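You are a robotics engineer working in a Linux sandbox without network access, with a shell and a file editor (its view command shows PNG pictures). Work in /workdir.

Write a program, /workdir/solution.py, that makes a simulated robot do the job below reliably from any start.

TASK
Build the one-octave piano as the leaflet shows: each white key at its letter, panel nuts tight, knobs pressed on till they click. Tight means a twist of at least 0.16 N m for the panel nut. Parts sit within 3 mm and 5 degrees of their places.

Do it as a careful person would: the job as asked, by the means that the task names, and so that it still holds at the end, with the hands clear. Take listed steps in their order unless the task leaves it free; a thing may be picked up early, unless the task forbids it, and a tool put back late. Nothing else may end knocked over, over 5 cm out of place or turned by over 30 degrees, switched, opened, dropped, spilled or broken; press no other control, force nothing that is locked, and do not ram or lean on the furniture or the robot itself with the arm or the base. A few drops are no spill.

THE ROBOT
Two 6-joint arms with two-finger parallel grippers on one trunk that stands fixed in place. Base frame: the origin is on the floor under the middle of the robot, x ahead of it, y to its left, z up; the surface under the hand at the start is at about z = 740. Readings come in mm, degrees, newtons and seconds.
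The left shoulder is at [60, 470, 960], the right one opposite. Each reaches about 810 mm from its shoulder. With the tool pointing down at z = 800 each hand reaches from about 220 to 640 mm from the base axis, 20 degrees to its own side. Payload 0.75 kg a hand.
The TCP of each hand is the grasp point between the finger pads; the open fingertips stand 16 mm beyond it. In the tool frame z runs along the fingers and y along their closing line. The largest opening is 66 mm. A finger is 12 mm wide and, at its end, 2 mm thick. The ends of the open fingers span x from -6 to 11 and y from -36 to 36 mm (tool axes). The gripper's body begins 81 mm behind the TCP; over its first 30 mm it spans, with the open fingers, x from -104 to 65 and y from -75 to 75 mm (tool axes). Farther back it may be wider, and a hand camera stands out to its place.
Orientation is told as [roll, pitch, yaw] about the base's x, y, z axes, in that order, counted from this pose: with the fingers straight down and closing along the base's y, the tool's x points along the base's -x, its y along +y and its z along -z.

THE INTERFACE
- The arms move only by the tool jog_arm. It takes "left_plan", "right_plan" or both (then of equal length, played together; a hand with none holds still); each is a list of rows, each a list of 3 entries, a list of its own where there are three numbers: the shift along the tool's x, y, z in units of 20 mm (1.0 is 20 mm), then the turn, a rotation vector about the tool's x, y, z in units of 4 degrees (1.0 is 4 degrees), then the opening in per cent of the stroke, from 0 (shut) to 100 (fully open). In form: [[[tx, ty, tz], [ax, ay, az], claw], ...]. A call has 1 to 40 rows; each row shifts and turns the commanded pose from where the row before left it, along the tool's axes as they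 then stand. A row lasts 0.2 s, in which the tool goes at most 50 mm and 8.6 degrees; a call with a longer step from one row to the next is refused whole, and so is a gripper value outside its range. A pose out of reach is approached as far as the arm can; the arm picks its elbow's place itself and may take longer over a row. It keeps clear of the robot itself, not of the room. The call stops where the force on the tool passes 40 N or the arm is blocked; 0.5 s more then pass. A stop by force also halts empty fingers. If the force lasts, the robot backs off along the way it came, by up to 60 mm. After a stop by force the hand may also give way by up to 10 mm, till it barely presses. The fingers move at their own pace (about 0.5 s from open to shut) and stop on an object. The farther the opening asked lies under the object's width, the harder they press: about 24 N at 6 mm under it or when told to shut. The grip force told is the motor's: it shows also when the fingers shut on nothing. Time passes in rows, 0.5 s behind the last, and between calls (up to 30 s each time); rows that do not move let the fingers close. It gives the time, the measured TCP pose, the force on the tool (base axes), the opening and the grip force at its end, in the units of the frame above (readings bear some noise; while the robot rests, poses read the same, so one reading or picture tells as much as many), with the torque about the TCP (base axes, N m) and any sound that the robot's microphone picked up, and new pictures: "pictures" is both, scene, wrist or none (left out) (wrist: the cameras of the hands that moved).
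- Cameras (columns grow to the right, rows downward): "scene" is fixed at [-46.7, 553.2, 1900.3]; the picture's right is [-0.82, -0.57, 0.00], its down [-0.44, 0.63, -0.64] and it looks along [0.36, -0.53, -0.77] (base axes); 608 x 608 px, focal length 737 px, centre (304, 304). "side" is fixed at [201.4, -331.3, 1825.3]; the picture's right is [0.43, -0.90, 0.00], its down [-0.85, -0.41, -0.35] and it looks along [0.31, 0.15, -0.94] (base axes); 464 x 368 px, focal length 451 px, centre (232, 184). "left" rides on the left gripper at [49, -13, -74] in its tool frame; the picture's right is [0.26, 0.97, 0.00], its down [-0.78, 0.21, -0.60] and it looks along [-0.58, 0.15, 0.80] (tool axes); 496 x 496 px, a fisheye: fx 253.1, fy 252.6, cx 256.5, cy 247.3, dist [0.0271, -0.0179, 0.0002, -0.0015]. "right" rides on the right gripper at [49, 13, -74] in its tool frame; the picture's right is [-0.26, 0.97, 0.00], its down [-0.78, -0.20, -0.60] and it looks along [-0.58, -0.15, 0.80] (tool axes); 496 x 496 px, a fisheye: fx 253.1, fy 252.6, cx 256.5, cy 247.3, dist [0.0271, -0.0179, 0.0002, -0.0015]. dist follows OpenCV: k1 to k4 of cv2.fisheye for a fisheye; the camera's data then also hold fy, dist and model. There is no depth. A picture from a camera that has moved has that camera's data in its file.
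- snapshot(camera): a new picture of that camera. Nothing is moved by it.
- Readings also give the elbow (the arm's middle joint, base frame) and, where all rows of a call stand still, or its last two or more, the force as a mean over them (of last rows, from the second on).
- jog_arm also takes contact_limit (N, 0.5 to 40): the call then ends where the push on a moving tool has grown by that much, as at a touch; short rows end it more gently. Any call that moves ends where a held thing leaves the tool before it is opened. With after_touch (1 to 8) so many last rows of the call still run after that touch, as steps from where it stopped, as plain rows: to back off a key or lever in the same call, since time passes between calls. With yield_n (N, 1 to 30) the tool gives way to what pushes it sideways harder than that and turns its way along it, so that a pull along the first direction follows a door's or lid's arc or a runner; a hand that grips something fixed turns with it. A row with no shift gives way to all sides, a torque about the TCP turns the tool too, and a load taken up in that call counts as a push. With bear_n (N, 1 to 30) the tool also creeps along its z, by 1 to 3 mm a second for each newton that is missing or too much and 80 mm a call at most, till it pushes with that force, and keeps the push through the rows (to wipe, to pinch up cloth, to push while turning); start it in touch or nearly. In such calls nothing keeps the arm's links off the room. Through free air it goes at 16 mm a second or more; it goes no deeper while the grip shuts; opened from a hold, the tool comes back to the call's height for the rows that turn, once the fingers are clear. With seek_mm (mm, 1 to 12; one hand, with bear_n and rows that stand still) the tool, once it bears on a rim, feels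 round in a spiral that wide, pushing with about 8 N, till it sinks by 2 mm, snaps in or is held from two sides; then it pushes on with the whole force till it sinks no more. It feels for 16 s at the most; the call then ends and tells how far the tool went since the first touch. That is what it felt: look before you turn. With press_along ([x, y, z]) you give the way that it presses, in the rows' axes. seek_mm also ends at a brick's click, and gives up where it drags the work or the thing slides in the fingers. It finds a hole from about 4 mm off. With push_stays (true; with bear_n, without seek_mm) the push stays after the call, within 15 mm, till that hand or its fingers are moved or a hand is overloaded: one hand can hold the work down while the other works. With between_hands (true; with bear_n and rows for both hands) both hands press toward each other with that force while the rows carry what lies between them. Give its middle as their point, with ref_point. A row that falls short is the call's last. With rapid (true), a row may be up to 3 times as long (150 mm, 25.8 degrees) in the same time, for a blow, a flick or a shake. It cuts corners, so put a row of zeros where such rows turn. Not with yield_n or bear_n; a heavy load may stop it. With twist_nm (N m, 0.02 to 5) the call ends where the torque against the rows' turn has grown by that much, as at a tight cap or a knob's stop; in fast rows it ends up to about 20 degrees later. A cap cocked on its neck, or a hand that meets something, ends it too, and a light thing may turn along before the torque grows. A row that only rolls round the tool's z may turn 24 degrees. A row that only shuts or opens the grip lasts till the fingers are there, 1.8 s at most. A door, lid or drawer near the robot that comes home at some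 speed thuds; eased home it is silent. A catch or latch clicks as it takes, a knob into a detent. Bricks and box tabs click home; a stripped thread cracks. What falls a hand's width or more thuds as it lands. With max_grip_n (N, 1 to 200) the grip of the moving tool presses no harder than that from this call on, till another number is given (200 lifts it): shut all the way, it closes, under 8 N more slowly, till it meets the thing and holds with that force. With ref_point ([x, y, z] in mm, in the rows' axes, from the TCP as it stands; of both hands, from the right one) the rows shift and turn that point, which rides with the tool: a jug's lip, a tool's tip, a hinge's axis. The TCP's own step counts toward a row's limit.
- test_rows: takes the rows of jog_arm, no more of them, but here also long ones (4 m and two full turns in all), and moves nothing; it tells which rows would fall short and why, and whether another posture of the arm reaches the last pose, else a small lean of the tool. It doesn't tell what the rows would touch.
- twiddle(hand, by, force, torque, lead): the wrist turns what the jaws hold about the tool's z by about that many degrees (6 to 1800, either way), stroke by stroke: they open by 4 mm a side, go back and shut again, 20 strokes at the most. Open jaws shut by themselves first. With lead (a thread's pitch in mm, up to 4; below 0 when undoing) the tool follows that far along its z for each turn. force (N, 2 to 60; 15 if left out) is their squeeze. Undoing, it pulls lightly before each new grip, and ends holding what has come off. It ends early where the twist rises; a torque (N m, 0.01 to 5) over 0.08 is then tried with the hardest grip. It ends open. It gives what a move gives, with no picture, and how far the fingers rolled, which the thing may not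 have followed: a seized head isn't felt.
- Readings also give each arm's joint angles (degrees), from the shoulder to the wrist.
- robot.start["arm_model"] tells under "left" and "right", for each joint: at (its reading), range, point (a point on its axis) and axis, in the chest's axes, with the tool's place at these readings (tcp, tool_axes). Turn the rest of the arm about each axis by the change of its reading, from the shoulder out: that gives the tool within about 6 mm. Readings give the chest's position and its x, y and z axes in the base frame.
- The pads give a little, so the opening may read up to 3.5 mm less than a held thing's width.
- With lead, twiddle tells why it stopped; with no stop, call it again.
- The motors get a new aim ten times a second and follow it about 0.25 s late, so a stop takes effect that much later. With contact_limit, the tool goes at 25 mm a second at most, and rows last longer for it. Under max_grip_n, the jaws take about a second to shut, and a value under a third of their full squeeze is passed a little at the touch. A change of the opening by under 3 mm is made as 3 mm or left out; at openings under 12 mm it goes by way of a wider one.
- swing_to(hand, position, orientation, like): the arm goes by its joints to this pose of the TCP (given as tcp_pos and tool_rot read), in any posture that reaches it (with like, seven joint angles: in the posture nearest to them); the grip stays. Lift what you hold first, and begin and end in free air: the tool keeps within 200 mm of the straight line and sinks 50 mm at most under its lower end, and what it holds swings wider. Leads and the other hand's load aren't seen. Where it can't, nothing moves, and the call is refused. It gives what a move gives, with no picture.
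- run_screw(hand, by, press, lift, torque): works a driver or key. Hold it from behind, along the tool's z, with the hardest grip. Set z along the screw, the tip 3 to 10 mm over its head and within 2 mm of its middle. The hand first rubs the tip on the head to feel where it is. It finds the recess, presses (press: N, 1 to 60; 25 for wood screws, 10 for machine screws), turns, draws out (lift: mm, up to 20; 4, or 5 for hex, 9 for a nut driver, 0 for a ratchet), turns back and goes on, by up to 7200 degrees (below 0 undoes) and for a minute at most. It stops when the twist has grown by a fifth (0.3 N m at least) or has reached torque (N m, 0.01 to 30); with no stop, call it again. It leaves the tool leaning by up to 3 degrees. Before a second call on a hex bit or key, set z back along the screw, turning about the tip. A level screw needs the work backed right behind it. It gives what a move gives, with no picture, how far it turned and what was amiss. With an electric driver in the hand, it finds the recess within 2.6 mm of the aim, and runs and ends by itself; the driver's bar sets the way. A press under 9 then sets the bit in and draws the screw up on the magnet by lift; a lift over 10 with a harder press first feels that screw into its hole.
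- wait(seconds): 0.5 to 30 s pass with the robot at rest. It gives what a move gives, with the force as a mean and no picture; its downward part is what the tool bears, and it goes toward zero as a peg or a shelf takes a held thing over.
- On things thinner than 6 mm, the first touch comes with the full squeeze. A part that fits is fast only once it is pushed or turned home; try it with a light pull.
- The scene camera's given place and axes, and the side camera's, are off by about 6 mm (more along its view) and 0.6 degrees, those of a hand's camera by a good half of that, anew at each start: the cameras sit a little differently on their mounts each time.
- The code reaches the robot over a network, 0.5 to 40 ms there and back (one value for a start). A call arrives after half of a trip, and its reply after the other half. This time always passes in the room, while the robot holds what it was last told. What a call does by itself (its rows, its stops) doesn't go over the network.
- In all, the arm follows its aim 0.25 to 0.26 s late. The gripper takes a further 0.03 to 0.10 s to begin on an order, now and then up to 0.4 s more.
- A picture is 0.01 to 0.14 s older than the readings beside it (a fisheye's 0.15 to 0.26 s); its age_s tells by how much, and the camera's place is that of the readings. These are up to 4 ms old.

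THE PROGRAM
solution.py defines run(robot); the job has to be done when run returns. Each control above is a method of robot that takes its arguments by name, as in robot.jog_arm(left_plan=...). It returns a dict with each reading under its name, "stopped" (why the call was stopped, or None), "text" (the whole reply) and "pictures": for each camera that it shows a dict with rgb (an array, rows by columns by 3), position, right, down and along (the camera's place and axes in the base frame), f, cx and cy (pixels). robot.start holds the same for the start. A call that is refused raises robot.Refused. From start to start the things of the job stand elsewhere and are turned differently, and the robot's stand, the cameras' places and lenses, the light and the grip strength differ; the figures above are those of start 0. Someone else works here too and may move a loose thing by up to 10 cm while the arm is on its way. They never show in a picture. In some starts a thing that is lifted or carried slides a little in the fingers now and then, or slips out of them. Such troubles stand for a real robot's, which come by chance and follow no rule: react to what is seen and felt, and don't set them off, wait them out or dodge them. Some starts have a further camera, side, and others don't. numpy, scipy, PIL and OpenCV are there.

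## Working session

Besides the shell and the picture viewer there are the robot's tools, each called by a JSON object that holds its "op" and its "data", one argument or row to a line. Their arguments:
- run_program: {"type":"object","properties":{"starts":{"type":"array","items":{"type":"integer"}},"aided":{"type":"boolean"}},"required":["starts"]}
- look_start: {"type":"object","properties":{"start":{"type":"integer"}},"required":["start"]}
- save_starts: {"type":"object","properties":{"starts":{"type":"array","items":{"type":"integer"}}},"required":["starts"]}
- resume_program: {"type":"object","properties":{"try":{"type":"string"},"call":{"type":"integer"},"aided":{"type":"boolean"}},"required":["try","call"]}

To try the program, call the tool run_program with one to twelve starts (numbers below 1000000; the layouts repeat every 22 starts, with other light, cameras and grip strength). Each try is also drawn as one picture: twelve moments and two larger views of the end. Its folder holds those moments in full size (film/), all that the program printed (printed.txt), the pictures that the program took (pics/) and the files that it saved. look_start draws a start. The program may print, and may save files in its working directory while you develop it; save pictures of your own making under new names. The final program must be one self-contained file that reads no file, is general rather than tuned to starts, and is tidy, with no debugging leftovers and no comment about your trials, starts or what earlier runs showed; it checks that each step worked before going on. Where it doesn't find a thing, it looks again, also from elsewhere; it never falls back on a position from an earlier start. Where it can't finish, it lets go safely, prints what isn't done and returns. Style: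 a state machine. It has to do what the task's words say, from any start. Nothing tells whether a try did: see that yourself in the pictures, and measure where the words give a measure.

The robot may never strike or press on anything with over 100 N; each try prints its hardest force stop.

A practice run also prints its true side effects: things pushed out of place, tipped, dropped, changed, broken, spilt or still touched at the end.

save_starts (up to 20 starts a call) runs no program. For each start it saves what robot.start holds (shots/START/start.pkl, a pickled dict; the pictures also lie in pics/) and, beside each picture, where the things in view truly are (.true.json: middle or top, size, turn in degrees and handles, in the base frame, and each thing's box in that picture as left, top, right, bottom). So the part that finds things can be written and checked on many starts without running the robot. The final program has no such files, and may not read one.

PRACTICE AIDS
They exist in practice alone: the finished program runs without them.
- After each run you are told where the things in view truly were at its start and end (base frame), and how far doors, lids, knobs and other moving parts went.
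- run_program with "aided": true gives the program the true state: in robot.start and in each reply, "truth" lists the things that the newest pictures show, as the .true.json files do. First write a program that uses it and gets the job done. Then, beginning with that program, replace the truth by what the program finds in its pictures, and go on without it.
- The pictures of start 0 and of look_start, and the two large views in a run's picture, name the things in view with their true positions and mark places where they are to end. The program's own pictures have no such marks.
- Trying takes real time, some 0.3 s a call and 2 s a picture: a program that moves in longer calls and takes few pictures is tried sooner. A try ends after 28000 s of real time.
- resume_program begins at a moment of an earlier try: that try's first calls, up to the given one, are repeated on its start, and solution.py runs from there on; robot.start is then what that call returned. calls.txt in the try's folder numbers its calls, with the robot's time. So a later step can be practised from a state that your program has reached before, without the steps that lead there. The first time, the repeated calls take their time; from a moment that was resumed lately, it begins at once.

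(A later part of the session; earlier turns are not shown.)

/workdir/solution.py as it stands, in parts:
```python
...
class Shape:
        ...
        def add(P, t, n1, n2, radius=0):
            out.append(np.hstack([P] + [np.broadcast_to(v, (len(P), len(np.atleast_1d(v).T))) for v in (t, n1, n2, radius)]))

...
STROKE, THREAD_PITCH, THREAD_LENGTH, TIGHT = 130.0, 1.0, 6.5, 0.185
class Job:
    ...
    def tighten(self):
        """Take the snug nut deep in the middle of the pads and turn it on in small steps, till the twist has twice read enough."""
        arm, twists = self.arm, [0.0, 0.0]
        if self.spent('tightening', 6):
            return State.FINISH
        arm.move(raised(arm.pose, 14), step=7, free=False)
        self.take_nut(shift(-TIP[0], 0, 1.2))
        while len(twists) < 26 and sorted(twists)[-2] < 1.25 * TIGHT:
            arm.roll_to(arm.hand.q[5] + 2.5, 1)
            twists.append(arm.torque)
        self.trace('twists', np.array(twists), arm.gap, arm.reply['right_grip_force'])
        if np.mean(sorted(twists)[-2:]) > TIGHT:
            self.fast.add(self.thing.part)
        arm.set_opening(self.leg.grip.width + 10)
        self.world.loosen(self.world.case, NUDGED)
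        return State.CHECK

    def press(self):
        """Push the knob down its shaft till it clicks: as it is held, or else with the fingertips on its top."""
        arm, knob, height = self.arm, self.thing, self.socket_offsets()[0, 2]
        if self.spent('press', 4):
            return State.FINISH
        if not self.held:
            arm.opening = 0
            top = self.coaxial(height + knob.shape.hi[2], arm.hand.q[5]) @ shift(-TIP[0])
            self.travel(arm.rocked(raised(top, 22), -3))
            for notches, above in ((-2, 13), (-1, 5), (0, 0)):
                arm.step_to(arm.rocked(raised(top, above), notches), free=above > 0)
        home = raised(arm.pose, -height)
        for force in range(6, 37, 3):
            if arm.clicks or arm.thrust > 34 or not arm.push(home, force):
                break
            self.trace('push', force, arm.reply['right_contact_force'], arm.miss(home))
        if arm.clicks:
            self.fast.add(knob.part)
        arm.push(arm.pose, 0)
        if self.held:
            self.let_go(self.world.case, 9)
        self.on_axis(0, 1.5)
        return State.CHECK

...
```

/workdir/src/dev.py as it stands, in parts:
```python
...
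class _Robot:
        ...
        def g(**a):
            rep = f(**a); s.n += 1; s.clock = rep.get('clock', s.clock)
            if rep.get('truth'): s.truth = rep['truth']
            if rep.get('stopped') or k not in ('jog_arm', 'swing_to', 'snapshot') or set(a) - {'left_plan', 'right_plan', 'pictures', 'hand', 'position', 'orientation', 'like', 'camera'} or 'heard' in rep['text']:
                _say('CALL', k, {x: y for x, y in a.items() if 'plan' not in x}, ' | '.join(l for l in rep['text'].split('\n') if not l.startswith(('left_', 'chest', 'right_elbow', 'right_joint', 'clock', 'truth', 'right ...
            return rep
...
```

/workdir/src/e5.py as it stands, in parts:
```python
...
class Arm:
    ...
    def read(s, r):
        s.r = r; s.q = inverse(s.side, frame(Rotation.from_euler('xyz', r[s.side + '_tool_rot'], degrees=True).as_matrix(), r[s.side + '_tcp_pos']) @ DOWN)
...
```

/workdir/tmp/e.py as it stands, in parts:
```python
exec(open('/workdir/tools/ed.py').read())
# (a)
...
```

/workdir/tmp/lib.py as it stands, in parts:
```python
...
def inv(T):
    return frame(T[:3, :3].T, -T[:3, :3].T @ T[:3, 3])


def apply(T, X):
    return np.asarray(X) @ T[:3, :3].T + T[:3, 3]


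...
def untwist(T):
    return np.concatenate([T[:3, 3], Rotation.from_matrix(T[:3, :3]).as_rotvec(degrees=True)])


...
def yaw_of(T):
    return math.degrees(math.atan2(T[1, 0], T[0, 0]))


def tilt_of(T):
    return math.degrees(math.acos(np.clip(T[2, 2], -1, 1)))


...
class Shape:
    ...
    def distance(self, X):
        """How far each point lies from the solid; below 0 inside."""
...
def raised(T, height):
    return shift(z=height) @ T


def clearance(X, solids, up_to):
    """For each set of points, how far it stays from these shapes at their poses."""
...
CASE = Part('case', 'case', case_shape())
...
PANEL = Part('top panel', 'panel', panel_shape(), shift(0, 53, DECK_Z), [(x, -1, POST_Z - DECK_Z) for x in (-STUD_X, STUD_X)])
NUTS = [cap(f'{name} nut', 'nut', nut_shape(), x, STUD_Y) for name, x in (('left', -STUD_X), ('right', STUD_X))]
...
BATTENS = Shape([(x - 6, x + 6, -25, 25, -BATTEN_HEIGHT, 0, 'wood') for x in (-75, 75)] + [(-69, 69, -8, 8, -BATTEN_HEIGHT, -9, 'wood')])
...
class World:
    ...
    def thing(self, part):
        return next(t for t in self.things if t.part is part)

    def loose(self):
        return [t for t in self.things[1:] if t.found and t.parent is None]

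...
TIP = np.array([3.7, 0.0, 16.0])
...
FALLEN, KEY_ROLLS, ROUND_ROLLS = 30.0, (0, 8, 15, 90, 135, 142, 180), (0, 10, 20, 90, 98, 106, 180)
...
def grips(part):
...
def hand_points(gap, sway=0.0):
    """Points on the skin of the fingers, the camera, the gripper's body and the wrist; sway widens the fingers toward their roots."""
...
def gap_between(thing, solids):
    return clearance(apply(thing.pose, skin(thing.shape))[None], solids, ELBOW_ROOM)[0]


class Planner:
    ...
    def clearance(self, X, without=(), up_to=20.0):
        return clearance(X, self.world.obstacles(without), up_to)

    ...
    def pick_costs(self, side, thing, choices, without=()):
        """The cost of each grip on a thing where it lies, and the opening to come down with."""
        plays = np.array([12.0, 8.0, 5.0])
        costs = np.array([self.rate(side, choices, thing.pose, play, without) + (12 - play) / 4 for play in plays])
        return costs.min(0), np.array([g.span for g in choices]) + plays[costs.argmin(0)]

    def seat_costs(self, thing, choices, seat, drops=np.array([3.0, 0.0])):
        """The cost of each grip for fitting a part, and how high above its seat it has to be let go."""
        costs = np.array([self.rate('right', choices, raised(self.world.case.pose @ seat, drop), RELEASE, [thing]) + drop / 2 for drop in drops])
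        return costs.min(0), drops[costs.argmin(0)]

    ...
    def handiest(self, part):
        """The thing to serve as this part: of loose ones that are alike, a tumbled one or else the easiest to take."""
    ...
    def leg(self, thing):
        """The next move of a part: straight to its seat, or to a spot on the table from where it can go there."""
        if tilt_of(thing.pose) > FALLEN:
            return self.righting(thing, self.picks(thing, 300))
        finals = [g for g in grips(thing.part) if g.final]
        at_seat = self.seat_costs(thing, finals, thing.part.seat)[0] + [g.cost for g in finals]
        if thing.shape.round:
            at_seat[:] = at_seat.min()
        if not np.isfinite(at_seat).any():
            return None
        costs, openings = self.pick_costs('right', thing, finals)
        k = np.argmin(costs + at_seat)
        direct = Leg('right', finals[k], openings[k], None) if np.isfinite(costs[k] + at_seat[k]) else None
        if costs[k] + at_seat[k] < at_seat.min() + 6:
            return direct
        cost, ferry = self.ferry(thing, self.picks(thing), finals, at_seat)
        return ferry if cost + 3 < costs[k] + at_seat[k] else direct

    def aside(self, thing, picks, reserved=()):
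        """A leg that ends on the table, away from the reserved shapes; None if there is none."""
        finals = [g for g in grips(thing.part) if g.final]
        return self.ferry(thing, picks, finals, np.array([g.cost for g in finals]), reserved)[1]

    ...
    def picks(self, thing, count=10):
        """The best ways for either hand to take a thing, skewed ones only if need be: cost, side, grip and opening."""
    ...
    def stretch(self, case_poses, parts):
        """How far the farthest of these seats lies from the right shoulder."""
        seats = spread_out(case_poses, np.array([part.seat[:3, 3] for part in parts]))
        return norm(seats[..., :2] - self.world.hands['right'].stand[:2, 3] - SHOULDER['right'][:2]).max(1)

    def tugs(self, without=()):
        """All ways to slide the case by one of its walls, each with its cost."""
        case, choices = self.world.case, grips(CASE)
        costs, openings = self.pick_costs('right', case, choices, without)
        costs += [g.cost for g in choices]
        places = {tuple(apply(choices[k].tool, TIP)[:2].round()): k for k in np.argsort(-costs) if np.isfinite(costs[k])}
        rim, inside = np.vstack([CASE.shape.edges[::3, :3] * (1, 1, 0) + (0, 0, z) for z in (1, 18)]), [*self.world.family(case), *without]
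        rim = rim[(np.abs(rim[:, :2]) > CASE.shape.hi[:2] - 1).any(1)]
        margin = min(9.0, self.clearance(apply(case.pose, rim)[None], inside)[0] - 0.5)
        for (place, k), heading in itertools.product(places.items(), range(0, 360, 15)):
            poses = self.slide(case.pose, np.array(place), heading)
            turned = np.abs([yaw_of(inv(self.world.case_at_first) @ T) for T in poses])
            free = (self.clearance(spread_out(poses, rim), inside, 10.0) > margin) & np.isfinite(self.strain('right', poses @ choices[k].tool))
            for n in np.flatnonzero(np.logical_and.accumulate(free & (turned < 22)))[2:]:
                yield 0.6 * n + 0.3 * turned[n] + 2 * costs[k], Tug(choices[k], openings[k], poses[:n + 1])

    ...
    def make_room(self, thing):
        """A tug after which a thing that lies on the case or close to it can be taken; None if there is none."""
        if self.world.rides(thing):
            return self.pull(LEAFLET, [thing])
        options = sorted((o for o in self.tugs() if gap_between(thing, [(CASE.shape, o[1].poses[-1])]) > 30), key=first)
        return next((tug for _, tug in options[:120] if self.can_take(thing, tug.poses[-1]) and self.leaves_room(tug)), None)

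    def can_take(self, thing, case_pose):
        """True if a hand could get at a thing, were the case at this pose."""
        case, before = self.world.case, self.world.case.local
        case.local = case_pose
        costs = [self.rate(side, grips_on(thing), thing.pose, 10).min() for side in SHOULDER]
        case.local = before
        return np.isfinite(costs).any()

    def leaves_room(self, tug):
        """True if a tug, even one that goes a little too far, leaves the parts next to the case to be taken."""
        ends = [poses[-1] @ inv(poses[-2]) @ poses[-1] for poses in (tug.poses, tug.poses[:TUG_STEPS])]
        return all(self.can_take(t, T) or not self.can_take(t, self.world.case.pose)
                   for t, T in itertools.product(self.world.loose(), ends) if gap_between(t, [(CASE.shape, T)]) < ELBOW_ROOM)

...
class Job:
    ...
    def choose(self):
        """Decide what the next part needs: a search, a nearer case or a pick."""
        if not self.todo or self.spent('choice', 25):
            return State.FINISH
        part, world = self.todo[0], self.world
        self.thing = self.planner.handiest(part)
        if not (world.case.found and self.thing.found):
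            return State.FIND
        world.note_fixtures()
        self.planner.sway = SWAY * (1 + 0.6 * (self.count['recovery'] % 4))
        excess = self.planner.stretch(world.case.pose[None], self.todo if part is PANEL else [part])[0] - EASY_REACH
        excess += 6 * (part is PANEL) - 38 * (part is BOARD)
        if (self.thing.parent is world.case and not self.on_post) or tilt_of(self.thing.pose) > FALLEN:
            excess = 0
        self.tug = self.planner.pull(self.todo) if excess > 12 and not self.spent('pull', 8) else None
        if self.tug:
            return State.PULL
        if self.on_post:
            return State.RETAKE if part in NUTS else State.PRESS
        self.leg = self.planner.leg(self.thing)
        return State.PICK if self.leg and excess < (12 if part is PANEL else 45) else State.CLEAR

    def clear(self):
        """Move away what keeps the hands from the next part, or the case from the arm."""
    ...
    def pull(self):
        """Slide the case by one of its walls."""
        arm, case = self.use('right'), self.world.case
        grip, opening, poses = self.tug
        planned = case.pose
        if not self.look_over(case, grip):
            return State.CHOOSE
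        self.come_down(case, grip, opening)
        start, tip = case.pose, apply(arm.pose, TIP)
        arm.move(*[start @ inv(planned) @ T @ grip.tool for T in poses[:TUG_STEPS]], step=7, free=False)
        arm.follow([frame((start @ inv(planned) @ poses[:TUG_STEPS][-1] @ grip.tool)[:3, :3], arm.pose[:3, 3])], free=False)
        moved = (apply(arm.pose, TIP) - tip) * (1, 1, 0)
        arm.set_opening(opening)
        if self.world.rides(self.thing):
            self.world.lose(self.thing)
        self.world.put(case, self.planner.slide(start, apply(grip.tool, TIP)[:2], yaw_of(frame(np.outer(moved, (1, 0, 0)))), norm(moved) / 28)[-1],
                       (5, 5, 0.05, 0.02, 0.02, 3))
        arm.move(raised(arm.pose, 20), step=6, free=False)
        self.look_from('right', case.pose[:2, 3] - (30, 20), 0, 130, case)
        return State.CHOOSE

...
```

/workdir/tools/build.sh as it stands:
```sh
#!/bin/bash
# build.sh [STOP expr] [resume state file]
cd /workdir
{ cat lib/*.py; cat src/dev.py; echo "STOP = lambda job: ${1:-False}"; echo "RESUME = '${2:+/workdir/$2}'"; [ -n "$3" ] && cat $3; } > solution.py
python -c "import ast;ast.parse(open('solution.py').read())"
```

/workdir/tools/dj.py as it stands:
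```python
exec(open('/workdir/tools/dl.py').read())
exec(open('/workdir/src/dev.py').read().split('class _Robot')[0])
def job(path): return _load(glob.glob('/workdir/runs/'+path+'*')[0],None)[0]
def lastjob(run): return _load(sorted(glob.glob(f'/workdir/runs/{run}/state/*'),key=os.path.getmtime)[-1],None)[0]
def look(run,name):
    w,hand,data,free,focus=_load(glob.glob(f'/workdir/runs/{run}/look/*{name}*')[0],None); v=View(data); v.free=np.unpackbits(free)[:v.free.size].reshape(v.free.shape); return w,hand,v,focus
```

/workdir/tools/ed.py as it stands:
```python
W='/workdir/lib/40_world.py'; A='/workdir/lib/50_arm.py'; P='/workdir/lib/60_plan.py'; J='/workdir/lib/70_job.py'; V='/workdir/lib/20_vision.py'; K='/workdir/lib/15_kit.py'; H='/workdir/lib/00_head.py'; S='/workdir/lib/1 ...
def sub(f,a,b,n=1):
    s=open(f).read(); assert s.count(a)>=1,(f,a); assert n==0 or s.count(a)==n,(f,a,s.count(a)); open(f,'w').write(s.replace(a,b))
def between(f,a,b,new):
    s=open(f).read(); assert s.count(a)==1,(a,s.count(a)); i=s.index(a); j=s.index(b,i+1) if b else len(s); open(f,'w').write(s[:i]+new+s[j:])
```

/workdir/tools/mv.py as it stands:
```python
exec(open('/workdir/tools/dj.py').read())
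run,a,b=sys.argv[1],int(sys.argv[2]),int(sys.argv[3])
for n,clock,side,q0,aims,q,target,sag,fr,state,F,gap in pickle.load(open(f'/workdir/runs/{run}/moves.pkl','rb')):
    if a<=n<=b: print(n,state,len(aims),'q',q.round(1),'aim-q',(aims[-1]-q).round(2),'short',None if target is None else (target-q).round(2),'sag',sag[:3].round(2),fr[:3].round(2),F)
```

```bash
cd /workdir; python tools/mv.py 042_start39 793 811 | cut -c1-220; cat > tmp/t13.py <<'E'
exec(open('/workdir/tools/dj.py').read())
for s in ('0681_RECOVER','0809_RECOVER'):
    j=job('042_start39/state/'+s); t=j.thing; g=j.leg.grip; goal=t.pose@g.tool; w=j.world
    print(s,'opening',j.arm.opening,j.arm.gap,'hand in panel frame',untwist(inv(goal)@j.arm.pose),'tilt',tilt_of(t.pose), t.pose[2,:3])
    for name,T in (('now',j.arm.pose),('goal',goal)):
        P=hand_points(j.arm.gap); X=apply(T,P)
        for o,(sh,pose) in [('case',(CASE.shape,w.case.pose)),('panel',(t.shape,t.pose)),('batt',(BATTENS,w.fixtures[BATTENS]))]:
            d=sh.distance(apply(inv(pose),X)); print('  ',name,o,d.min().round(1),P[d.argmin()])
        print('  ',name,'table',(X[:,2].min()-740).round(1),P[X[:,2].argmin()])
E
python tmp/t13.py; grep -n "CALL" runs/042_start39/log.txt | tail -5 | cut -c1-250; ls runs/042_start39/film
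```

```text
793 PULL 21 q [32.8 38.9 68.4  0.7 71.9 36.7] aim-q [-0.13 -0.52 -1.03  0.14  0.48  0.01] short [ 0.12 -0.13 -0.24 -0.04  0.35 -0.08] sag [-0.09 -1.26 -0.54] [0.16 0.86 0.26] [-2.6, -1.7, 0.3]
794 PICK 1 q [32.8 38.9 68.4  0.8 71.9 36.7] aim-q [-0.05 -1.27 -0.58  0.09  0.17 -0.03] short [ 0.02  0.01  0.   -0.08  0.05  0.04] sag [-0.07 -1.28 -0.58] [0.15 0.85 0.28] [-3.0, -1.5, -0.3]
796 PICK 19 q [ 40.1  39.2  81.3  15.6  68.2 120.5] aim-q [-0.03 -0.48 -0.13  0.46 -0.06 -0.07] short [-0.12 -0.05  0.18  0.15 -0.1  -0.14] sag [-0.07 -1.28 -0.58] [0.15 0.85 0.28] [0.9, 0.7, 1.7]
797 PICK 6 q [ 40.3  40.3  82.1  14.5  63.9 120.3] aim-q [ 0.03 -0.44  0.2   0.09 -0.52  0.08] short [ 0.11  0.    0.46 -0.24 -0.53  0.3 ] sag [-0.09 -1.29 -0.55] [0.14 0.85 0.29] [1.0, 0.4, 1.8]
798 PICK 2 q [ 40.3  41.4  82.5  15.   63.  119.8] aim-q [-0.02 -0.28 -0.01  0.34 -0.15  0.07] short [-0.    0.16  0.13 -0.   -0.03  0.22] sag [-0.09 -1.29 -0.47] [0.14 0.85 0.32] [0.7, -0.1, 2.1]
799 PICK 2 q [ 40.3  42.6  82.7  15.5  62.7 119.8] aim-q [-0.3  -0.27 -0.52  0.52 -0.1  -0.43] short [-0.07  0.13 -0.18  0.18  0.03 -0.33] sag [-0.09 -1.26 -0.44] [0.14 0.86 0.33] [-4.4, -3.8, 2.7]
800 PICK 2 q [ 40.2  43.   82.1  16.1  63.1 120.2] aim-q [-0.34  0.33 -0.74  0.52 -0.01 -1.44] short [-0.1   0.69  0.03  0.14 -0.16 -1.26] sag [-0.1  -1.23 -0.44] [0.15 0.87 0.33] [-8.5, -7.4, 10.5]
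801 PICK 5 q [ 40.4  40.4  82.5  14.4  63.7 120.8] aim-q [ 0.04 -2.16  0.03 -0.07 -0.15 -0.14] short [ 0.03 -0.06  0.14 -0.16 -0.29 -0.19] sag [-0.1  -1.23 -0.44] [0.15 0.87 0.33] [3.2, 2.8, -3.0]
802 PICK 2 q [ 40.3  41.5  82.9  14.8  63.  120. ] aim-q [-0.27 -0.31 -0.29  0.49 -0.17 -0.14] short [-0.02  0.05 -0.18  0.11 -0.05  0.04] sag [-0.1  -1.23 -0.44] [0.15 0.87 0.33] [-1.4, -1.1, 0.9]
803 PICK 2 q [ 40.1  42.5  82.3  15.5  62.9 119.8] aim-q [-0.15 -0.19 -0.56  0.47 -0.34 -0.55] short [ 0.1   0.16  0.23  0.07 -0.2  -0.38] sag [-0.1  -1.23 -0.48] [0.15 0.87 0.32] [-4.4, -4.9, 4.4]
804 PICK 2 q [ 40.   42.9  82.   16.4  63.1 119.8] aim-q [-0.18  0.54 -0.49  0.17 -0.06 -1.2 ] short [ 0.01  0.8   0.16 -0.22 -0.11 -0.84] sag [-0.06 -1.16 -0.38] [0.13 0.9  0.28] [-5.6, -5.2, 13.3]
805 PICK 5 q [ 40.3  40.3  82.7  14.6  63.2 120.2] aim-q [ 0.15 -2.01 -0.14 -0.23  0.2   0.34] short [ 0.08  0.05 -0.04 -0.33  0.13  0.41] sag [-0.06 -1.16 -0.38] [0.13 0.9  0.28] [3.4, 4.3, -3.7]
806 PICK 2 q [ 40.3  41.4  82.8  14.9  62.7 119.8] aim-q [-0.15 -0.15 -0.56  0.4  -0.   -0.15] short [-0.03  0.1  -0.12  0.01  0.22  0.22] sag [-0.06 -1.16 -0.38] [0.13 0.9  0.28] [-1.4, -1.5, 1.8]
807 PICK 2 q [ 40.2  42.5  82.8  15.9  62.6 119.1] aim-q [-0.13 -0.04 -0.85  0.07 -0.01  0.01] short [ 0.07  0.19 -0.2  -0.33  0.07  0.32] sag [-0.06 -1.14 -0.38] [0.13 0.91 0.28] [-4.1, -3.1, 2.7]
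808 PICK 2 q [ 40.1  43.   82.1  16.3  63.1 120. ] aim-q [-0.2   0.58 -0.65  0.16 -0.1  -1.14] short [-0.05  0.7   0.12 -0.04 -0.19 -1.02] sag [-0.03 -1.06 -0.46] [0.12 0.94 0.31] [-8.8, -7.7, 13.9]
809 PICK 5 q [ 40.4  40.3  82.6  14.3  63.5 120.5] aim-q [ 0.06 -1.98 -0.04 -0.03 -0.04  0.12] short [-0.02  0.02  0.11 -0.06 -0.12  0.1 ] sag [-0.03 -1.06 -0.46] [0.12 0.94 0.31] [4.5, 4.6, -2.7]
811 RECOVER 5 q [ 40.1  38.6  80.2  13.9  67.2 121. ] aim-q [-0.12 -2.09 -0.54 -0.22  0.2   0.26] short [ 0.03 -0.08  0.24 -0.25  0.12  0.24] sag [-0.03 -1.06 -0.46] [0.12 0.94 0.31] [0.7, 0.2, -3.3]
0681_RECOVER opening 63.0 59.6 hand in panel frame [  5.83  -1.02 -16.25  -1.1    0.82   0.09] tilt 14.626684864695166 [-0.04 -0.25  0.97]
   now case 2.0 [13.95 42.1  -9.  ]
   now panel 9.0 [ -1.3 -29.8  16. ]
   now batt 30.9 [ -1.3 -29.8  16. ]
   now table 21.7 [-1.3 31.6 16. ]
   goal case -1.3 [ 16.05  46.3  -19.  ]
   goal panel 0.8 [ 6.6 29.8 10. ]
   goal batt 15.4 [ -1.3 -29.8  16. ]
   goal table 5.0 [-1.3 31.6 16. ]
0809_RECOVER opening 63.0 63.0 hand in panel frame [  3.8   -0.83 -25.45  -2.71  -0.32  -0.36] tilt 14.90475369442267 [-0.04 -0.25  0.97]
   now case 10.1 [-10.3  43.8  -9. ]
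   now panel 17.6 [ -1.3 -31.5  16. ]
   now batt 40.4 [ -1.3 -31.5  16. ]
   now table 31.9 [-1.3 33.3 16. ]
   goal case -0.6 [-17.86  52.62 -30.  ]
   goal panel 2.5 [-3.46 31.5  10.  ]
   goal batt 16.9 [ -1.3 -31.5  16. ]
   goal table 5.4 [-1.3 33.3 16. ]
00_0s.png
01_56s.png
02_110s.png
03_169s.png
04_273s.png
05_426s.png
06_653s.png
07_863s.png
08_1069s.png
09_1250s.png
10_1550s.png
11_1901s.png
```

```bash
cd /workdir; python - <<'E'
exec(open('/workdir/tools/ed.py').read())
sub(J,"if (self.thing.parent is world.case and not self.on_post) or tilt_of(self.thing.pose) > FALLEN:","if (self.thing.parent is world.case and not self.on_post) or self.thing.tumbled:")
sub(P,"""        if not np.isfinite(at_seat).any():
            return None
""","""        if not np.isfinite(at_seat).any():
            return self.aside(thing, self.picks(thing)) if thing.tumbled else None
""")
sub(P,'''        """A tug after which a thing that lies on the case or close to it can be taken; None if there is none."""''','''        """A tug, even if it falls a little short, after which a thing that lies on or by the case can be taken; None if there is none."""''')
sub(P,"options[:120] if self.can_take(thing, tug.poses[-1]) and self.leaves_room(tug)), None)","options[:240] if self.can_take(thing, tug.poses[-3]) and self.leaves_room(tug)), None)")
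E
cat > tmp/t13.py <<'E'
exec(open('/workdir/tools/dj.py').read())
j=job('042_start39/state/0665_CHOOSE'); t=j.thing; pl=j.planner
print(j.choose(), j.leg); t0=time.time(); print(j.clear(), time.time()-t0); tug=j.tug
print(apply(tug.grip.tool,TIP), j.world.case.pose[:2,3], tug.poses[-1][:2,3], len(tug.poses), gap_between(t,[(CASE.shape,tug.poses[-1])]))
for n in (-3,-2,-1):
    j.world.case.local=tug.poses[n]; print(j.choose(), j.leg and (j.leg.opening, j.leg.spot, apply(j.leg.grip.tool,TIP)), j.leg and pl.clearance(apply(t.pose@j.leg.grip.tool,hand_points(j.leg.opening))[None],[t]))
E
python tmp/t13.py; tools/build.sh "_R.clock>4500" runs/042_start39/state/0665_CHOOSE.pkl; grep -n "^ *665\b" runs/042_start39/calls.txt
```

```text
State.CLEAR None
State.PULL 2.9469738006591797
[107.5  33.   37. ] [ 509.17 -167.75] [ 528.81 -164.9 ] 5 30.591283995418436
State.PICK (np.float64(70.0), None, array([25.  ,  0.  ,  2.07])) [-1.64]
State.CLEAR None None
State.PICK (np.float64(70.0), None, array([0.  , 0.  , 1.64])) [-2.12]
665:665 1527.9 s jog_arm
```

```bash
cd /workdir; python - <<'E'
exec(open('/workdir/tools/ed.py').read())
sub(P,"options = sorted((o for o in self.tugs() if gap_between(thing, [(CASE.shape, o[1].poses[-1])]) > 30), key=first)","options = sorted(((cost - 2 * gap_between(thing, [(CASE.shape, tug.poses[-3])]), tug) for cost, tug in self.tugs()), key=first)")
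sub(P,"options[:240] if self.can_take(thing, tug.poses[-3]) and","options[:120] if self.can_take(thing, tug.poses[-1]) and")
E
python tmp/t13.py; python tmp/t11.py 2>&1 | head -20; tools/build.sh "_R.clock>4500" runs/042_start39/state/0665_CHOOSE.pkl
```

```text
State.CLEAR None
State.PULL 2.5091352462768555
[75. 79. 38.] [ 509.17 -167.75] [ 546.48 -154.53] 9 40.0
State.PICK (np.float64(70.0), None, array([0. , 0. , 1.2])) [7.21]
State.PICK (np.float64(70.0), None, array([0. , 0. , 1.2])) [8.59]
State.PICK (np.float64(70.0), None, array([0. , 0. , 1.2])) [10.18]
037_start21/state/0063_CHOOSE
('right', array([15.  ,  8.9 ,  5.12]), 'tool tilt 14', 'roll -9', 14, np.float64(19.0), array([ 415., -150.,  740.])) 10
('right', array([15.  ,  8.9 ,  5.55]), 'tool tilt 18', 'roll 9', 14, np.float64(19.0), array([ 415., -125.,  740.])) 10
('right', array([-30.  ,   8.9 ,   5.97]), 'tool tilt 22', 'roll -9', 14, np.float64(19.0), array([ 415., -150.,  740.])) 10
('right', array([-30.  ,   8.9 ,   6.37]), 'tool tilt 27', 'roll 9', 14, np.float64(19.0), array([ 415., -125.,  740.])) 10
tug (array([-107.5 ,  -68.  ,   15.87]), array([ 488.98, -148.  ]), 19)
('right', array([0.  , 8.9 , 3.44]), 'tool tilt 16', 'roll -15', 12.4, np.float64(17.4), None) 10
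037_start28/state/0067_CHOOSE
('right', array([45.  ,  8.9 ,  6.37]), 'tool tilt 27', 'roll 10', 14, np.float64(19.0), array([ 465., -125.,  740.])) 1
('right', array([15.  ,  8.9 ,  7.11]), 'tool tilt 21', 'roll -5', 15, np.float64(20.0), array([ 465., -125.,  740.])) 11
('right', array([-0.  ,  8.9 ,  7.51]), 'tool tilt 26', 'roll 5', 15, np.float64(20.0), array([ 465., -125.,  740.])) 11
('right', array([45.  ,  8.9 ,  6.27]), 'tool tilt 11', 'roll -5', 15, np.float64(23.0), array([ 465., -125.,  740.])) 11
tug (array([-25.  , -79.9 ,  14.07]), array([ 506.43, -180.2 ]), 21)
('right', array([15.  ,  8.9 ,  3.44]), 'tool tilt 17', 'roll -16', 12.4, np.float64(17.4), None) 7
('right', array([0.  , 0.  , 6.87]), 'tool tilt 35', 'roll 0', 18.700000762939453, np.float64(30.700000762939453), array([ 440., -500.,  740.])) 4
[array([ 407., -550.,  835.]), array([ 407., -546.,  835.]), array([ 407., -598.,  800.]), array([ 407., -602.,  800.]), array([ 407., -602.,  800.])] [-615. -615. -611. -612. -613. -614. -614. -614. -614. -614. -615. -619. -619.]
```

{"op": "resume_program", "data": {
  "try": "042_start39",
  "call": 665
}}

```text
start 39: the program ran to its end; ended at 1847 s after 137 calls; force stops 0; side effects: none; picture: runs/043_start39/film.png
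truly, at the start (base frame, mm): piano case middle [610.0, -117.0, 773.0], turned 86.0 degrees; contact board middle [455.0, -136.0, 745.0], turned 99.0 degrees; white piano key middle [585.0, -368.0, 752.0], turned -83.0 degrees; white piano key middle [429.0, 43.0, 752.0], turned -90.0 degrees; white piano key middle [587.0, 165.0, 752.0], turned -65.0 degrees; white piano key middle [590.0, -311.0, 752.0], turned 91.0 degrees; white piano key middle [411.0, -375.0, 752.0], turned -100.0 degrees; white piano key middle [677.0, 274.0, 752.0], turned -115.0 degrees; white piano key middle [415.0, -304.0, 752.0], turned -99.0 degrees; wide piano key middle [624.0, 44.0, 752.0], turned -85.0 degrees; black piano key middle [633.0, 92.0, 752.0], turned -85.0 degrees; black piano key middle [438.0, 94.0, 752.0], turned -93.0 degrees; black piano key middle [598.0, -421.0, 752.0], turned -106.0 degrees; black piano key middle [445.0, 184.0, 752.0], turned -99.0 degrees; black piano key middle [535.0, -543.0, 752.0], turned 18.0 degrees; top panel middle [349.0, -130.0, 758.0], turned -90.0 degrees
truly, at the end (base frame, mm): piano case middle [538.0, -153.0, 773.0], turned 92.0 degrees; contact board middle [571.0, -152.0, 755.0], turned 92.0 degrees; white piano key middle [552.0, -236.0, 772.0], turned 92.0 degrees; white piano key middle [551.0, -212.0, 772.0], turned 92.0 degrees; white piano key middle [550.0, -189.0, 772.0], turned 92.0 degrees; white piano key middle [549.0, -165.0, 772.0], turned 92.0 degrees; white piano key middle [548.0, -141.0, 772.0], turned 92.0 degrees; white piano key middle [547.0, -118.0, 772.0], turned 92.0 degrees; white piano key middle [547.0, -94.0, 772.0], turned 92.0 degrees; wide piano key middle [546.0, -71.0, 772.0], turned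 92.0 degrees; black piano key middle [527.0, -103.0, 772.0], turned 92.0 degrees; black piano key middle [528.0, -130.0, 772.0], turned 92.0 degrees; black piano key middle [530.0, -198.0, 772.0], turned 92.0 degrees; black piano key middle [529.0, -157.0, 772.0], turned 92.0 degrees; black piano key middle [531.0, -227.0, 772.0], turned 92.0 degrees; top panel middle [485.0, -156.0, 790.0], turned 92.0 degrees
Not done: right nut, red knob, yellow knob, green knob
```

```bash
cd /workdir; grep -v " look \|CALL" runs/043_start39/log.txt | cut -c1-170 | awk 'NR<25 || /right nut|PULL|CLEAR/' | tail -60
```

```text
[665 0s] CLEAR top panel 
[665 0s] PULL top panel tip [75. 79. 38.] from [ 509.17 -167.75] 103 to [ 546.48 -154.53] 95
[670 1539s]    down [-1.05 -0.14  0.09]
[676 1554s] PICK top panel right tip [0.   0.   2.49] lean 15 head 180 span 58 open 70 
[681 1564s]    down [0.25 0.72 0.11]
[683 1568s] FIT top panel 
[685 1578s]    in hand [-0.46  0.   -0.49 -0.   -0.04  0.18] to seat [-0.06  1.31 35.27 -3.06 -0.04 -0.03]
[686 1580s]    h 31.0 [-0.55  1.14 -1.23 -0.55  1.84 -2.02] [-5.4 -3.2 -0.4] 57.8
[687 1581s]    h 26.0 [-1.19  1.78 -0.45 -1.19  0.92 -0.95] [-4.7 -2.9 -0.1] 57.8
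[687 1581s]    in hand [-0.45  0.   -0.52 -0.03 -0.03  0.2 ] to seat [-1.19  1.29 25.31 -1.17  0.31 -0.22]
[688 1582s]    h 21.0 [-0.12 -0.34 -0.21 -0.12 -0.86  0.52] [-6.  -3.2 -0.7] 57.8
[689 1583s]    h 17.0 [ 0.11  0.04 -0.33  0.11 -0.27 -0.49] [-5.2 -2.7  0.1] 57.8
[690 1584s]    h 15.5 [-0.78  0.54 -1.62 -0.78  1.27 -2.17] [-2.7 -1.6  0.8] 57.8
[691 1586s]    h 14.0 [-0.1  -0.23 -0.09 -0.1  -0.63 -0.29] [-5.4 -2.9 -0.2] 57.8
[691 1586s]    in hand [-0.46 -0.   -0.54 -0.03 -0.02  0.21] to seat [ 0.04 -0.55 13.61  0.02  0.04 -0.16]
[691 1586s]    sockets [ 0.04 -0.25 13.68  0.04 -0.85 13.54]
[692 1587s]    h 12.4 [ 0.38 -0.06  0.55  0.38 -0.65  0.78] [0.9 0.3 0.8] 57.8
[693 1588s]    h 10.9 [-0.94  0.63 -1.19 -0.94  1.18 -1.7 ] [-2.3 -1.   1.4] 57.8
[694 1588s]    h 9.3 [-0.55 -0.09 -0.39 -0.55 -0.39 -0.57] [-2.7 -1.2  0.5] 57.8
[695 1589s]    h 7.8 [ 0.79 -1.44  0.93  0.79 -0.91  1.43] [-2.3 -1.4  0.5] 57.8
[696 1590s]    h 6.2 [ 0.19  0.24 -0.65  0.19  0.25 -0.41] [0.1 0.8 1.4] 57.8
[697 1591s]    h 4.7 [-0.38  0.19  0.8  -0.38  0.47  0.26] [-0.5 -1.  -0.5] 57.8
[698 1592s]    h 3.1 [-0.68  0.32 -0.3  -0.68  0.04 -0.89] [-0.2 -1.   1.1] 57.8
[699 1593s]    h 1.6 [ 0.22 -1.29 -0.43  0.21 -0.72 -0.63] [-6.  -3.3 -0.7] 57.8
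[793 1818s] CLEAR right nut 
[795 1829s] CLEAR right nut 
[796 1834s] CLEAR right nut 
[797 1838s] CLEAR right nut 
[797 1838s] FINISH right nut 
```

```bash
cd /workdir; cat > tmp/t13.py <<'E'
exec(open('/workdir/tools/dj.py').read())
j=job('043_start39/state/0793_CHOOSE'); t=j.thing; pl=j.planner; w=j.world
print([(o.part.name,o.pose[:2,3].round(),o.tumbled,o.found) for o in w.loose()], w.case.pose[:2,3], yaw_of(w.case.pose), yaw_of(w.case_at_first), pl.stretch(w.case.pose[None],[NUTS[1]]), pl.failures)
t=pl.handiest(NUTS[1])
finals=[g for g in grips(t.part) if g.final]
print(pl.seat_costs(t,finals,t.part.seat)[0]); print(len(pl.picks(t)))
tugs=list(pl.tugs()); print(len(tugs), Counter(tuple(apply(tg.grip.tool,TIP).round()) for c,tg in tugs))
print(sorted((round(pl.stretch(tg.poses[-1][None],j.todo)[0]),round(c,1),round(yaw_of(tg.poses[-1]))) for c,tg in tugs)[:10])
print(pl.stretch(w.case.pose[None],j.todo))
ch=grips(CASE); c,o=pl.pick_costs('right',w.case,ch); print([(apply(g.tool,TIP).round().tolist(),round(x,1)) for g,x in zip(ch,c) if np.isfinite(x)])
E
python tmp/t13.py
```

```text
[('right nut', array([ 348., -451.]), False, True), ('red knob', array([ 381., -541.]), False, True), ('yellow knob', array([ 502., -428.]), False, True), ('green knob', array([463., 263.]), False, True)] [ 536.36 -156.03] 91.96291886590824 85.79008281603156 [593.96] []
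[inf inf inf inf inf inf inf inf inf inf inf inf]
10
0 Counter()
[]
[593.96]
[]
```

```bash
cd /workdir; python - <<'E'
exec(open('/workdir/tools/ed.py').read())
sub(P,'''        """All ways to slide the case by one of its walls, each with its cost."""
        case, choices = self.world.case, grips(CASE)
''','''        """All ways to slide the case by one of its walls or by the fitted panel, each with its cost."""
        case, choices = self.world.case, grips(CASE)
        if self.world.thing(PANEL).parent is case:
            choices = choices + [g._replace(tool=raised(PANEL.seat, 1) @ g.tool, cost=g.cost + 4) for g in grips(PANEL)]
''')
sub(J,'"""Slide the case by one of its walls."""','"""Slide the case."""')
E
python tmp/t13.py; tools/build.sh "_R.clock>4500" runs/043_start39/state/0793_CHOOSE.pkl; grep -n "^ *79[23]\b" runs/043_start39/calls.txt; head -3 runs/043_start39/calls.txt; tail -2 runs/043_start39/calls.txt
```

```text
[('right nut', array([ 348., -451.]), False, True), ('red knob', array([ 381., -541.]), False, True), ('yellow knob', array([ 502., -428.]), False, True), ('green knob', array([463., 263.]), False, True)] [ 536.36 -156.03] 91.96291886590824 85.79008281603156 [593.96] []
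[inf inf inf inf inf inf inf inf inf inf inf inf]
10
1028 Counter({(np.float64(-25.0), np.float64(53.0), np.float64(49.0)): 364, (np.float64(0.0), np.float64(53.0), np.float64(49.0)): 345, (np.float64(25.0), np.float64(53.0), np.float64(49.0)): 319})
[(444, np.float64(31.5), 105), (449, np.float64(28.7), 108), (450, np.float64(30.8), 104), (455, np.float64(27.9), 107), (456, np.float64(30.0), 104), (461, np.float64(27.1), 106), (461, np.float64(29.3), 103), (467, np.float64(26.3), 106), (467, np.float64(28.5), 103), (468, np.float64(24.2), 103)]
[593.96]
[]
792:792 1816.3 s jog_arm
793:793 1818.1 s jog_arm
1 0.8 s swing_to
2 1.5 s swing_to
3 6.2 s jog_arm
801 1845.3 s jog_arm
802 1846.6 s jog_arm
```

{"op": "resume_program", "data": {
  "try": "043_start39",
  "call": 793
}}

```text
start 39: the program ran to its end; ended at 2278 s after 230 calls; force stops 0; side effects: none; picture: runs/044_start39/film.png
truly, at the start (base frame, mm): piano case middle [610.0, -117.0, 773.0], turned 86.0 degrees; contact board middle [455.0, -136.0, 745.0], turned 99.0 degrees; white piano key middle [585.0, -368.0, 752.0], turned -83.0 degrees; white piano key middle [429.0, 43.0, 752.0], turned -90.0 degrees; white piano key middle [587.0, 165.0, 752.0], turned -65.0 degrees; white piano key middle [590.0, -311.0, 752.0], turned 91.0 degrees; white piano key middle [411.0, -375.0, 752.0], turned -100.0 degrees; white piano key middle [677.0, 274.0, 752.0], turned -115.0 degrees; white piano key middle [415.0, -304.0, 752.0], turned -99.0 degrees; wide piano key middle [624.0, 44.0, 752.0], turned -85.0 degrees; black piano key middle [633.0, 92.0, 752.0], turned -85.0 degrees; black piano key middle [438.0, 94.0, 752.0], turned -93.0 degrees; black piano key middle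 [598.0, -421.0, 752.0], turned -106.0 degrees; black piano key middle [445.0, 184.0, 752.0], turned -99.0 degrees; black piano key middle [535.0, -543.0, 752.0], turned 18.0 degrees; top panel middle [349.0, -130.0, 758.0], turned -90.0 degrees
truly, at the end (base frame, mm): piano case middle [520.0, -163.0, 773.0], turned 94.0 degrees; white piano key middle [537.0, -245.0, 772.0], turned 93.0 degrees; white piano key middle [535.0, -222.0, 772.0], turned 94.0 degrees; white piano key middle [534.0, -198.0, 772.0], turned 94.0 degrees; white piano key middle [532.0, -175.0, 772.0], turned 94.0 degrees; white piano key middle [530.0, -151.0, 772.0], turned 94.0 degrees; white piano key middle [529.0, -127.0, 772.0], turned 93.0 degrees; white piano key middle [528.0, -104.0, 772.0], turned 93.0 degrees; wide piano key middle [526.0, -81.0, 772.0], turned 94.0 degrees; black piano key middle [508.0, -114.0, 772.0], turned 94.0 degrees; black piano key middle [510.0, -141.0, 772.0], turned 94.0 degrees; black piano key middle [514.0, -208.0, 772.0], turned 94.0 degrees; black piano key middle [511.0, -167.0, 772.0], turned 94.0 degrees; black piano key middle [516.0, -237.0, 772.0], turned 94.0 degrees; top panel middle [467.0, -167.0, 790.0], turned 94.0 degrees; panel nut middle [475.0, -273.0, 801.0], turned 21.0 degrees
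The piano is built.
```

```bash
cd /workdir; cp tmp/p1a.txt tmp/p1a_old.txt; cp tmp/p1b.txt tmp/p1b_old.txt; (timeout 570 python tools/p1.py 0 1 2 3 4 5 6 7 8 9 10 > tmp/p1a.txt 2>&1 &  timeout 570 python tools/p1.py 11 12 13 14 15 16 17 18 19 20 21 > tmp/p1b.txt 2>&1; wait); python - <<'E'
import difflib
for f in 'ab':
    for a,b in zip(open(f'/workdir/tmp/p1{f}_old.txt'),open(f'/workdir/tmp/p1{f}.txt')):
        A,B=a.split(),b.split(); d=[(' '.join(A[i:j]),' '.join(B[k:l])) for op,i,j,k,l in difflib.SequenceMatcher(None,A[2:],B[2:]).get_opcodes() if op!='equal' for i,j,k,l in [(i+2,j+2,k+2,l+2)]]
        print(A[0],A[1],B[1],B[-1],str(d)[:230])
E
```

```text
0 22s 23s green(485) []
1 17s 19s green(501) []
2 18s 19s green(484) []
3 28s 29s green(504) []
4 25s 21s green(486) []
5 35s 30s green(486) []
6 27s 22s green(515) []
7 18s 15s green(564) []
8 17s 14s green(495) []
9 19s 15s green(515) []
10 36s 29s green(511) []
11 26s 27s green(515) []
12 33s 34s green(494) []
13 18s 19s green(518) []
14 22s 21s green(522) []
15 23s 21s green(523) []
16 15s 12s green(481) []
17 36s 29s green(490) []
18 27s 22s green(494) []
19 22s 17s green(487) []
20 24s 20s green(481) []
21 15s 13s green(531) []
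```

```bash
cd /workdir; python - <<'E'
exec(open('/workdir/tools/ed.py').read())
sub(J,'''        if np.mean(sorted(twists)[-2:]) > TIGHT:
            self.fast.add(self.thing.part)
''','''        reached = np.mean(sorted(twists)[-2:])
        if reached > TIGHT:
            self.fast.add(self.thing.part)
            print(f'{self.thing.part.name}: tight at {reached:.2f} N m')
''')
sub(J,'''            self.fast.add(knob.part)
''','''            self.fast.add(knob.part)
            print(f'{knob.part.name}: clicked')
''')
E
tools/final.sh; rm -rf old/lib_044; cp -r lib old/lib_044; cp solution.py old/solution_044.py; grep -n "open(\|_say\|pickle\|workdir" solution.py; cat tools/fin.py
```

```text
once only: ['check', 'choose', 'finish', 'recover', 'retake', 'run', 'screw', 'survey', 'tighten', 'track']
attrs never read set() 2361 lines, longest 157
"""fin.py RUNNO: montage of the last look of each start, rectified onto the case"""
exec(open('/workdir/tools/dj.py').read())
ims=[]
for d in sorted(glob.glob(f'/workdir/runs/{sys.argv[1]}_start*'),key=lambda d:int(d.split('start')[-1])):
    run=os.path.basename(d); L=sorted(glob.glob(d+'/look/*.pkl'))
    w,hand,v,focus=look(run,os.path.basename(L[-1])[:-4])
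    C=w.case.pose; k=1.5
    x,y=np.meshgrid(np.arange(-160,160,1/k),np.arange(110,-100,-1/k))
    uv=v.project(apply(inv(hand.camera)@C,np.stack([x,y,0*x+45],-1))).astype(np.float32)
    im=cv2.remap((255*(np.clip(v.rgb[:,:,::-1],0,255)/255)**.7).astype(np.uint8),uv[...,0],uv[...,1],cv2.INTER_CUBIC)
    cv2.putText(im,run,(4,14),0,.5,(0,255,255)); ims.append(im)
montage(ims,'tmp/a.png',3)
```

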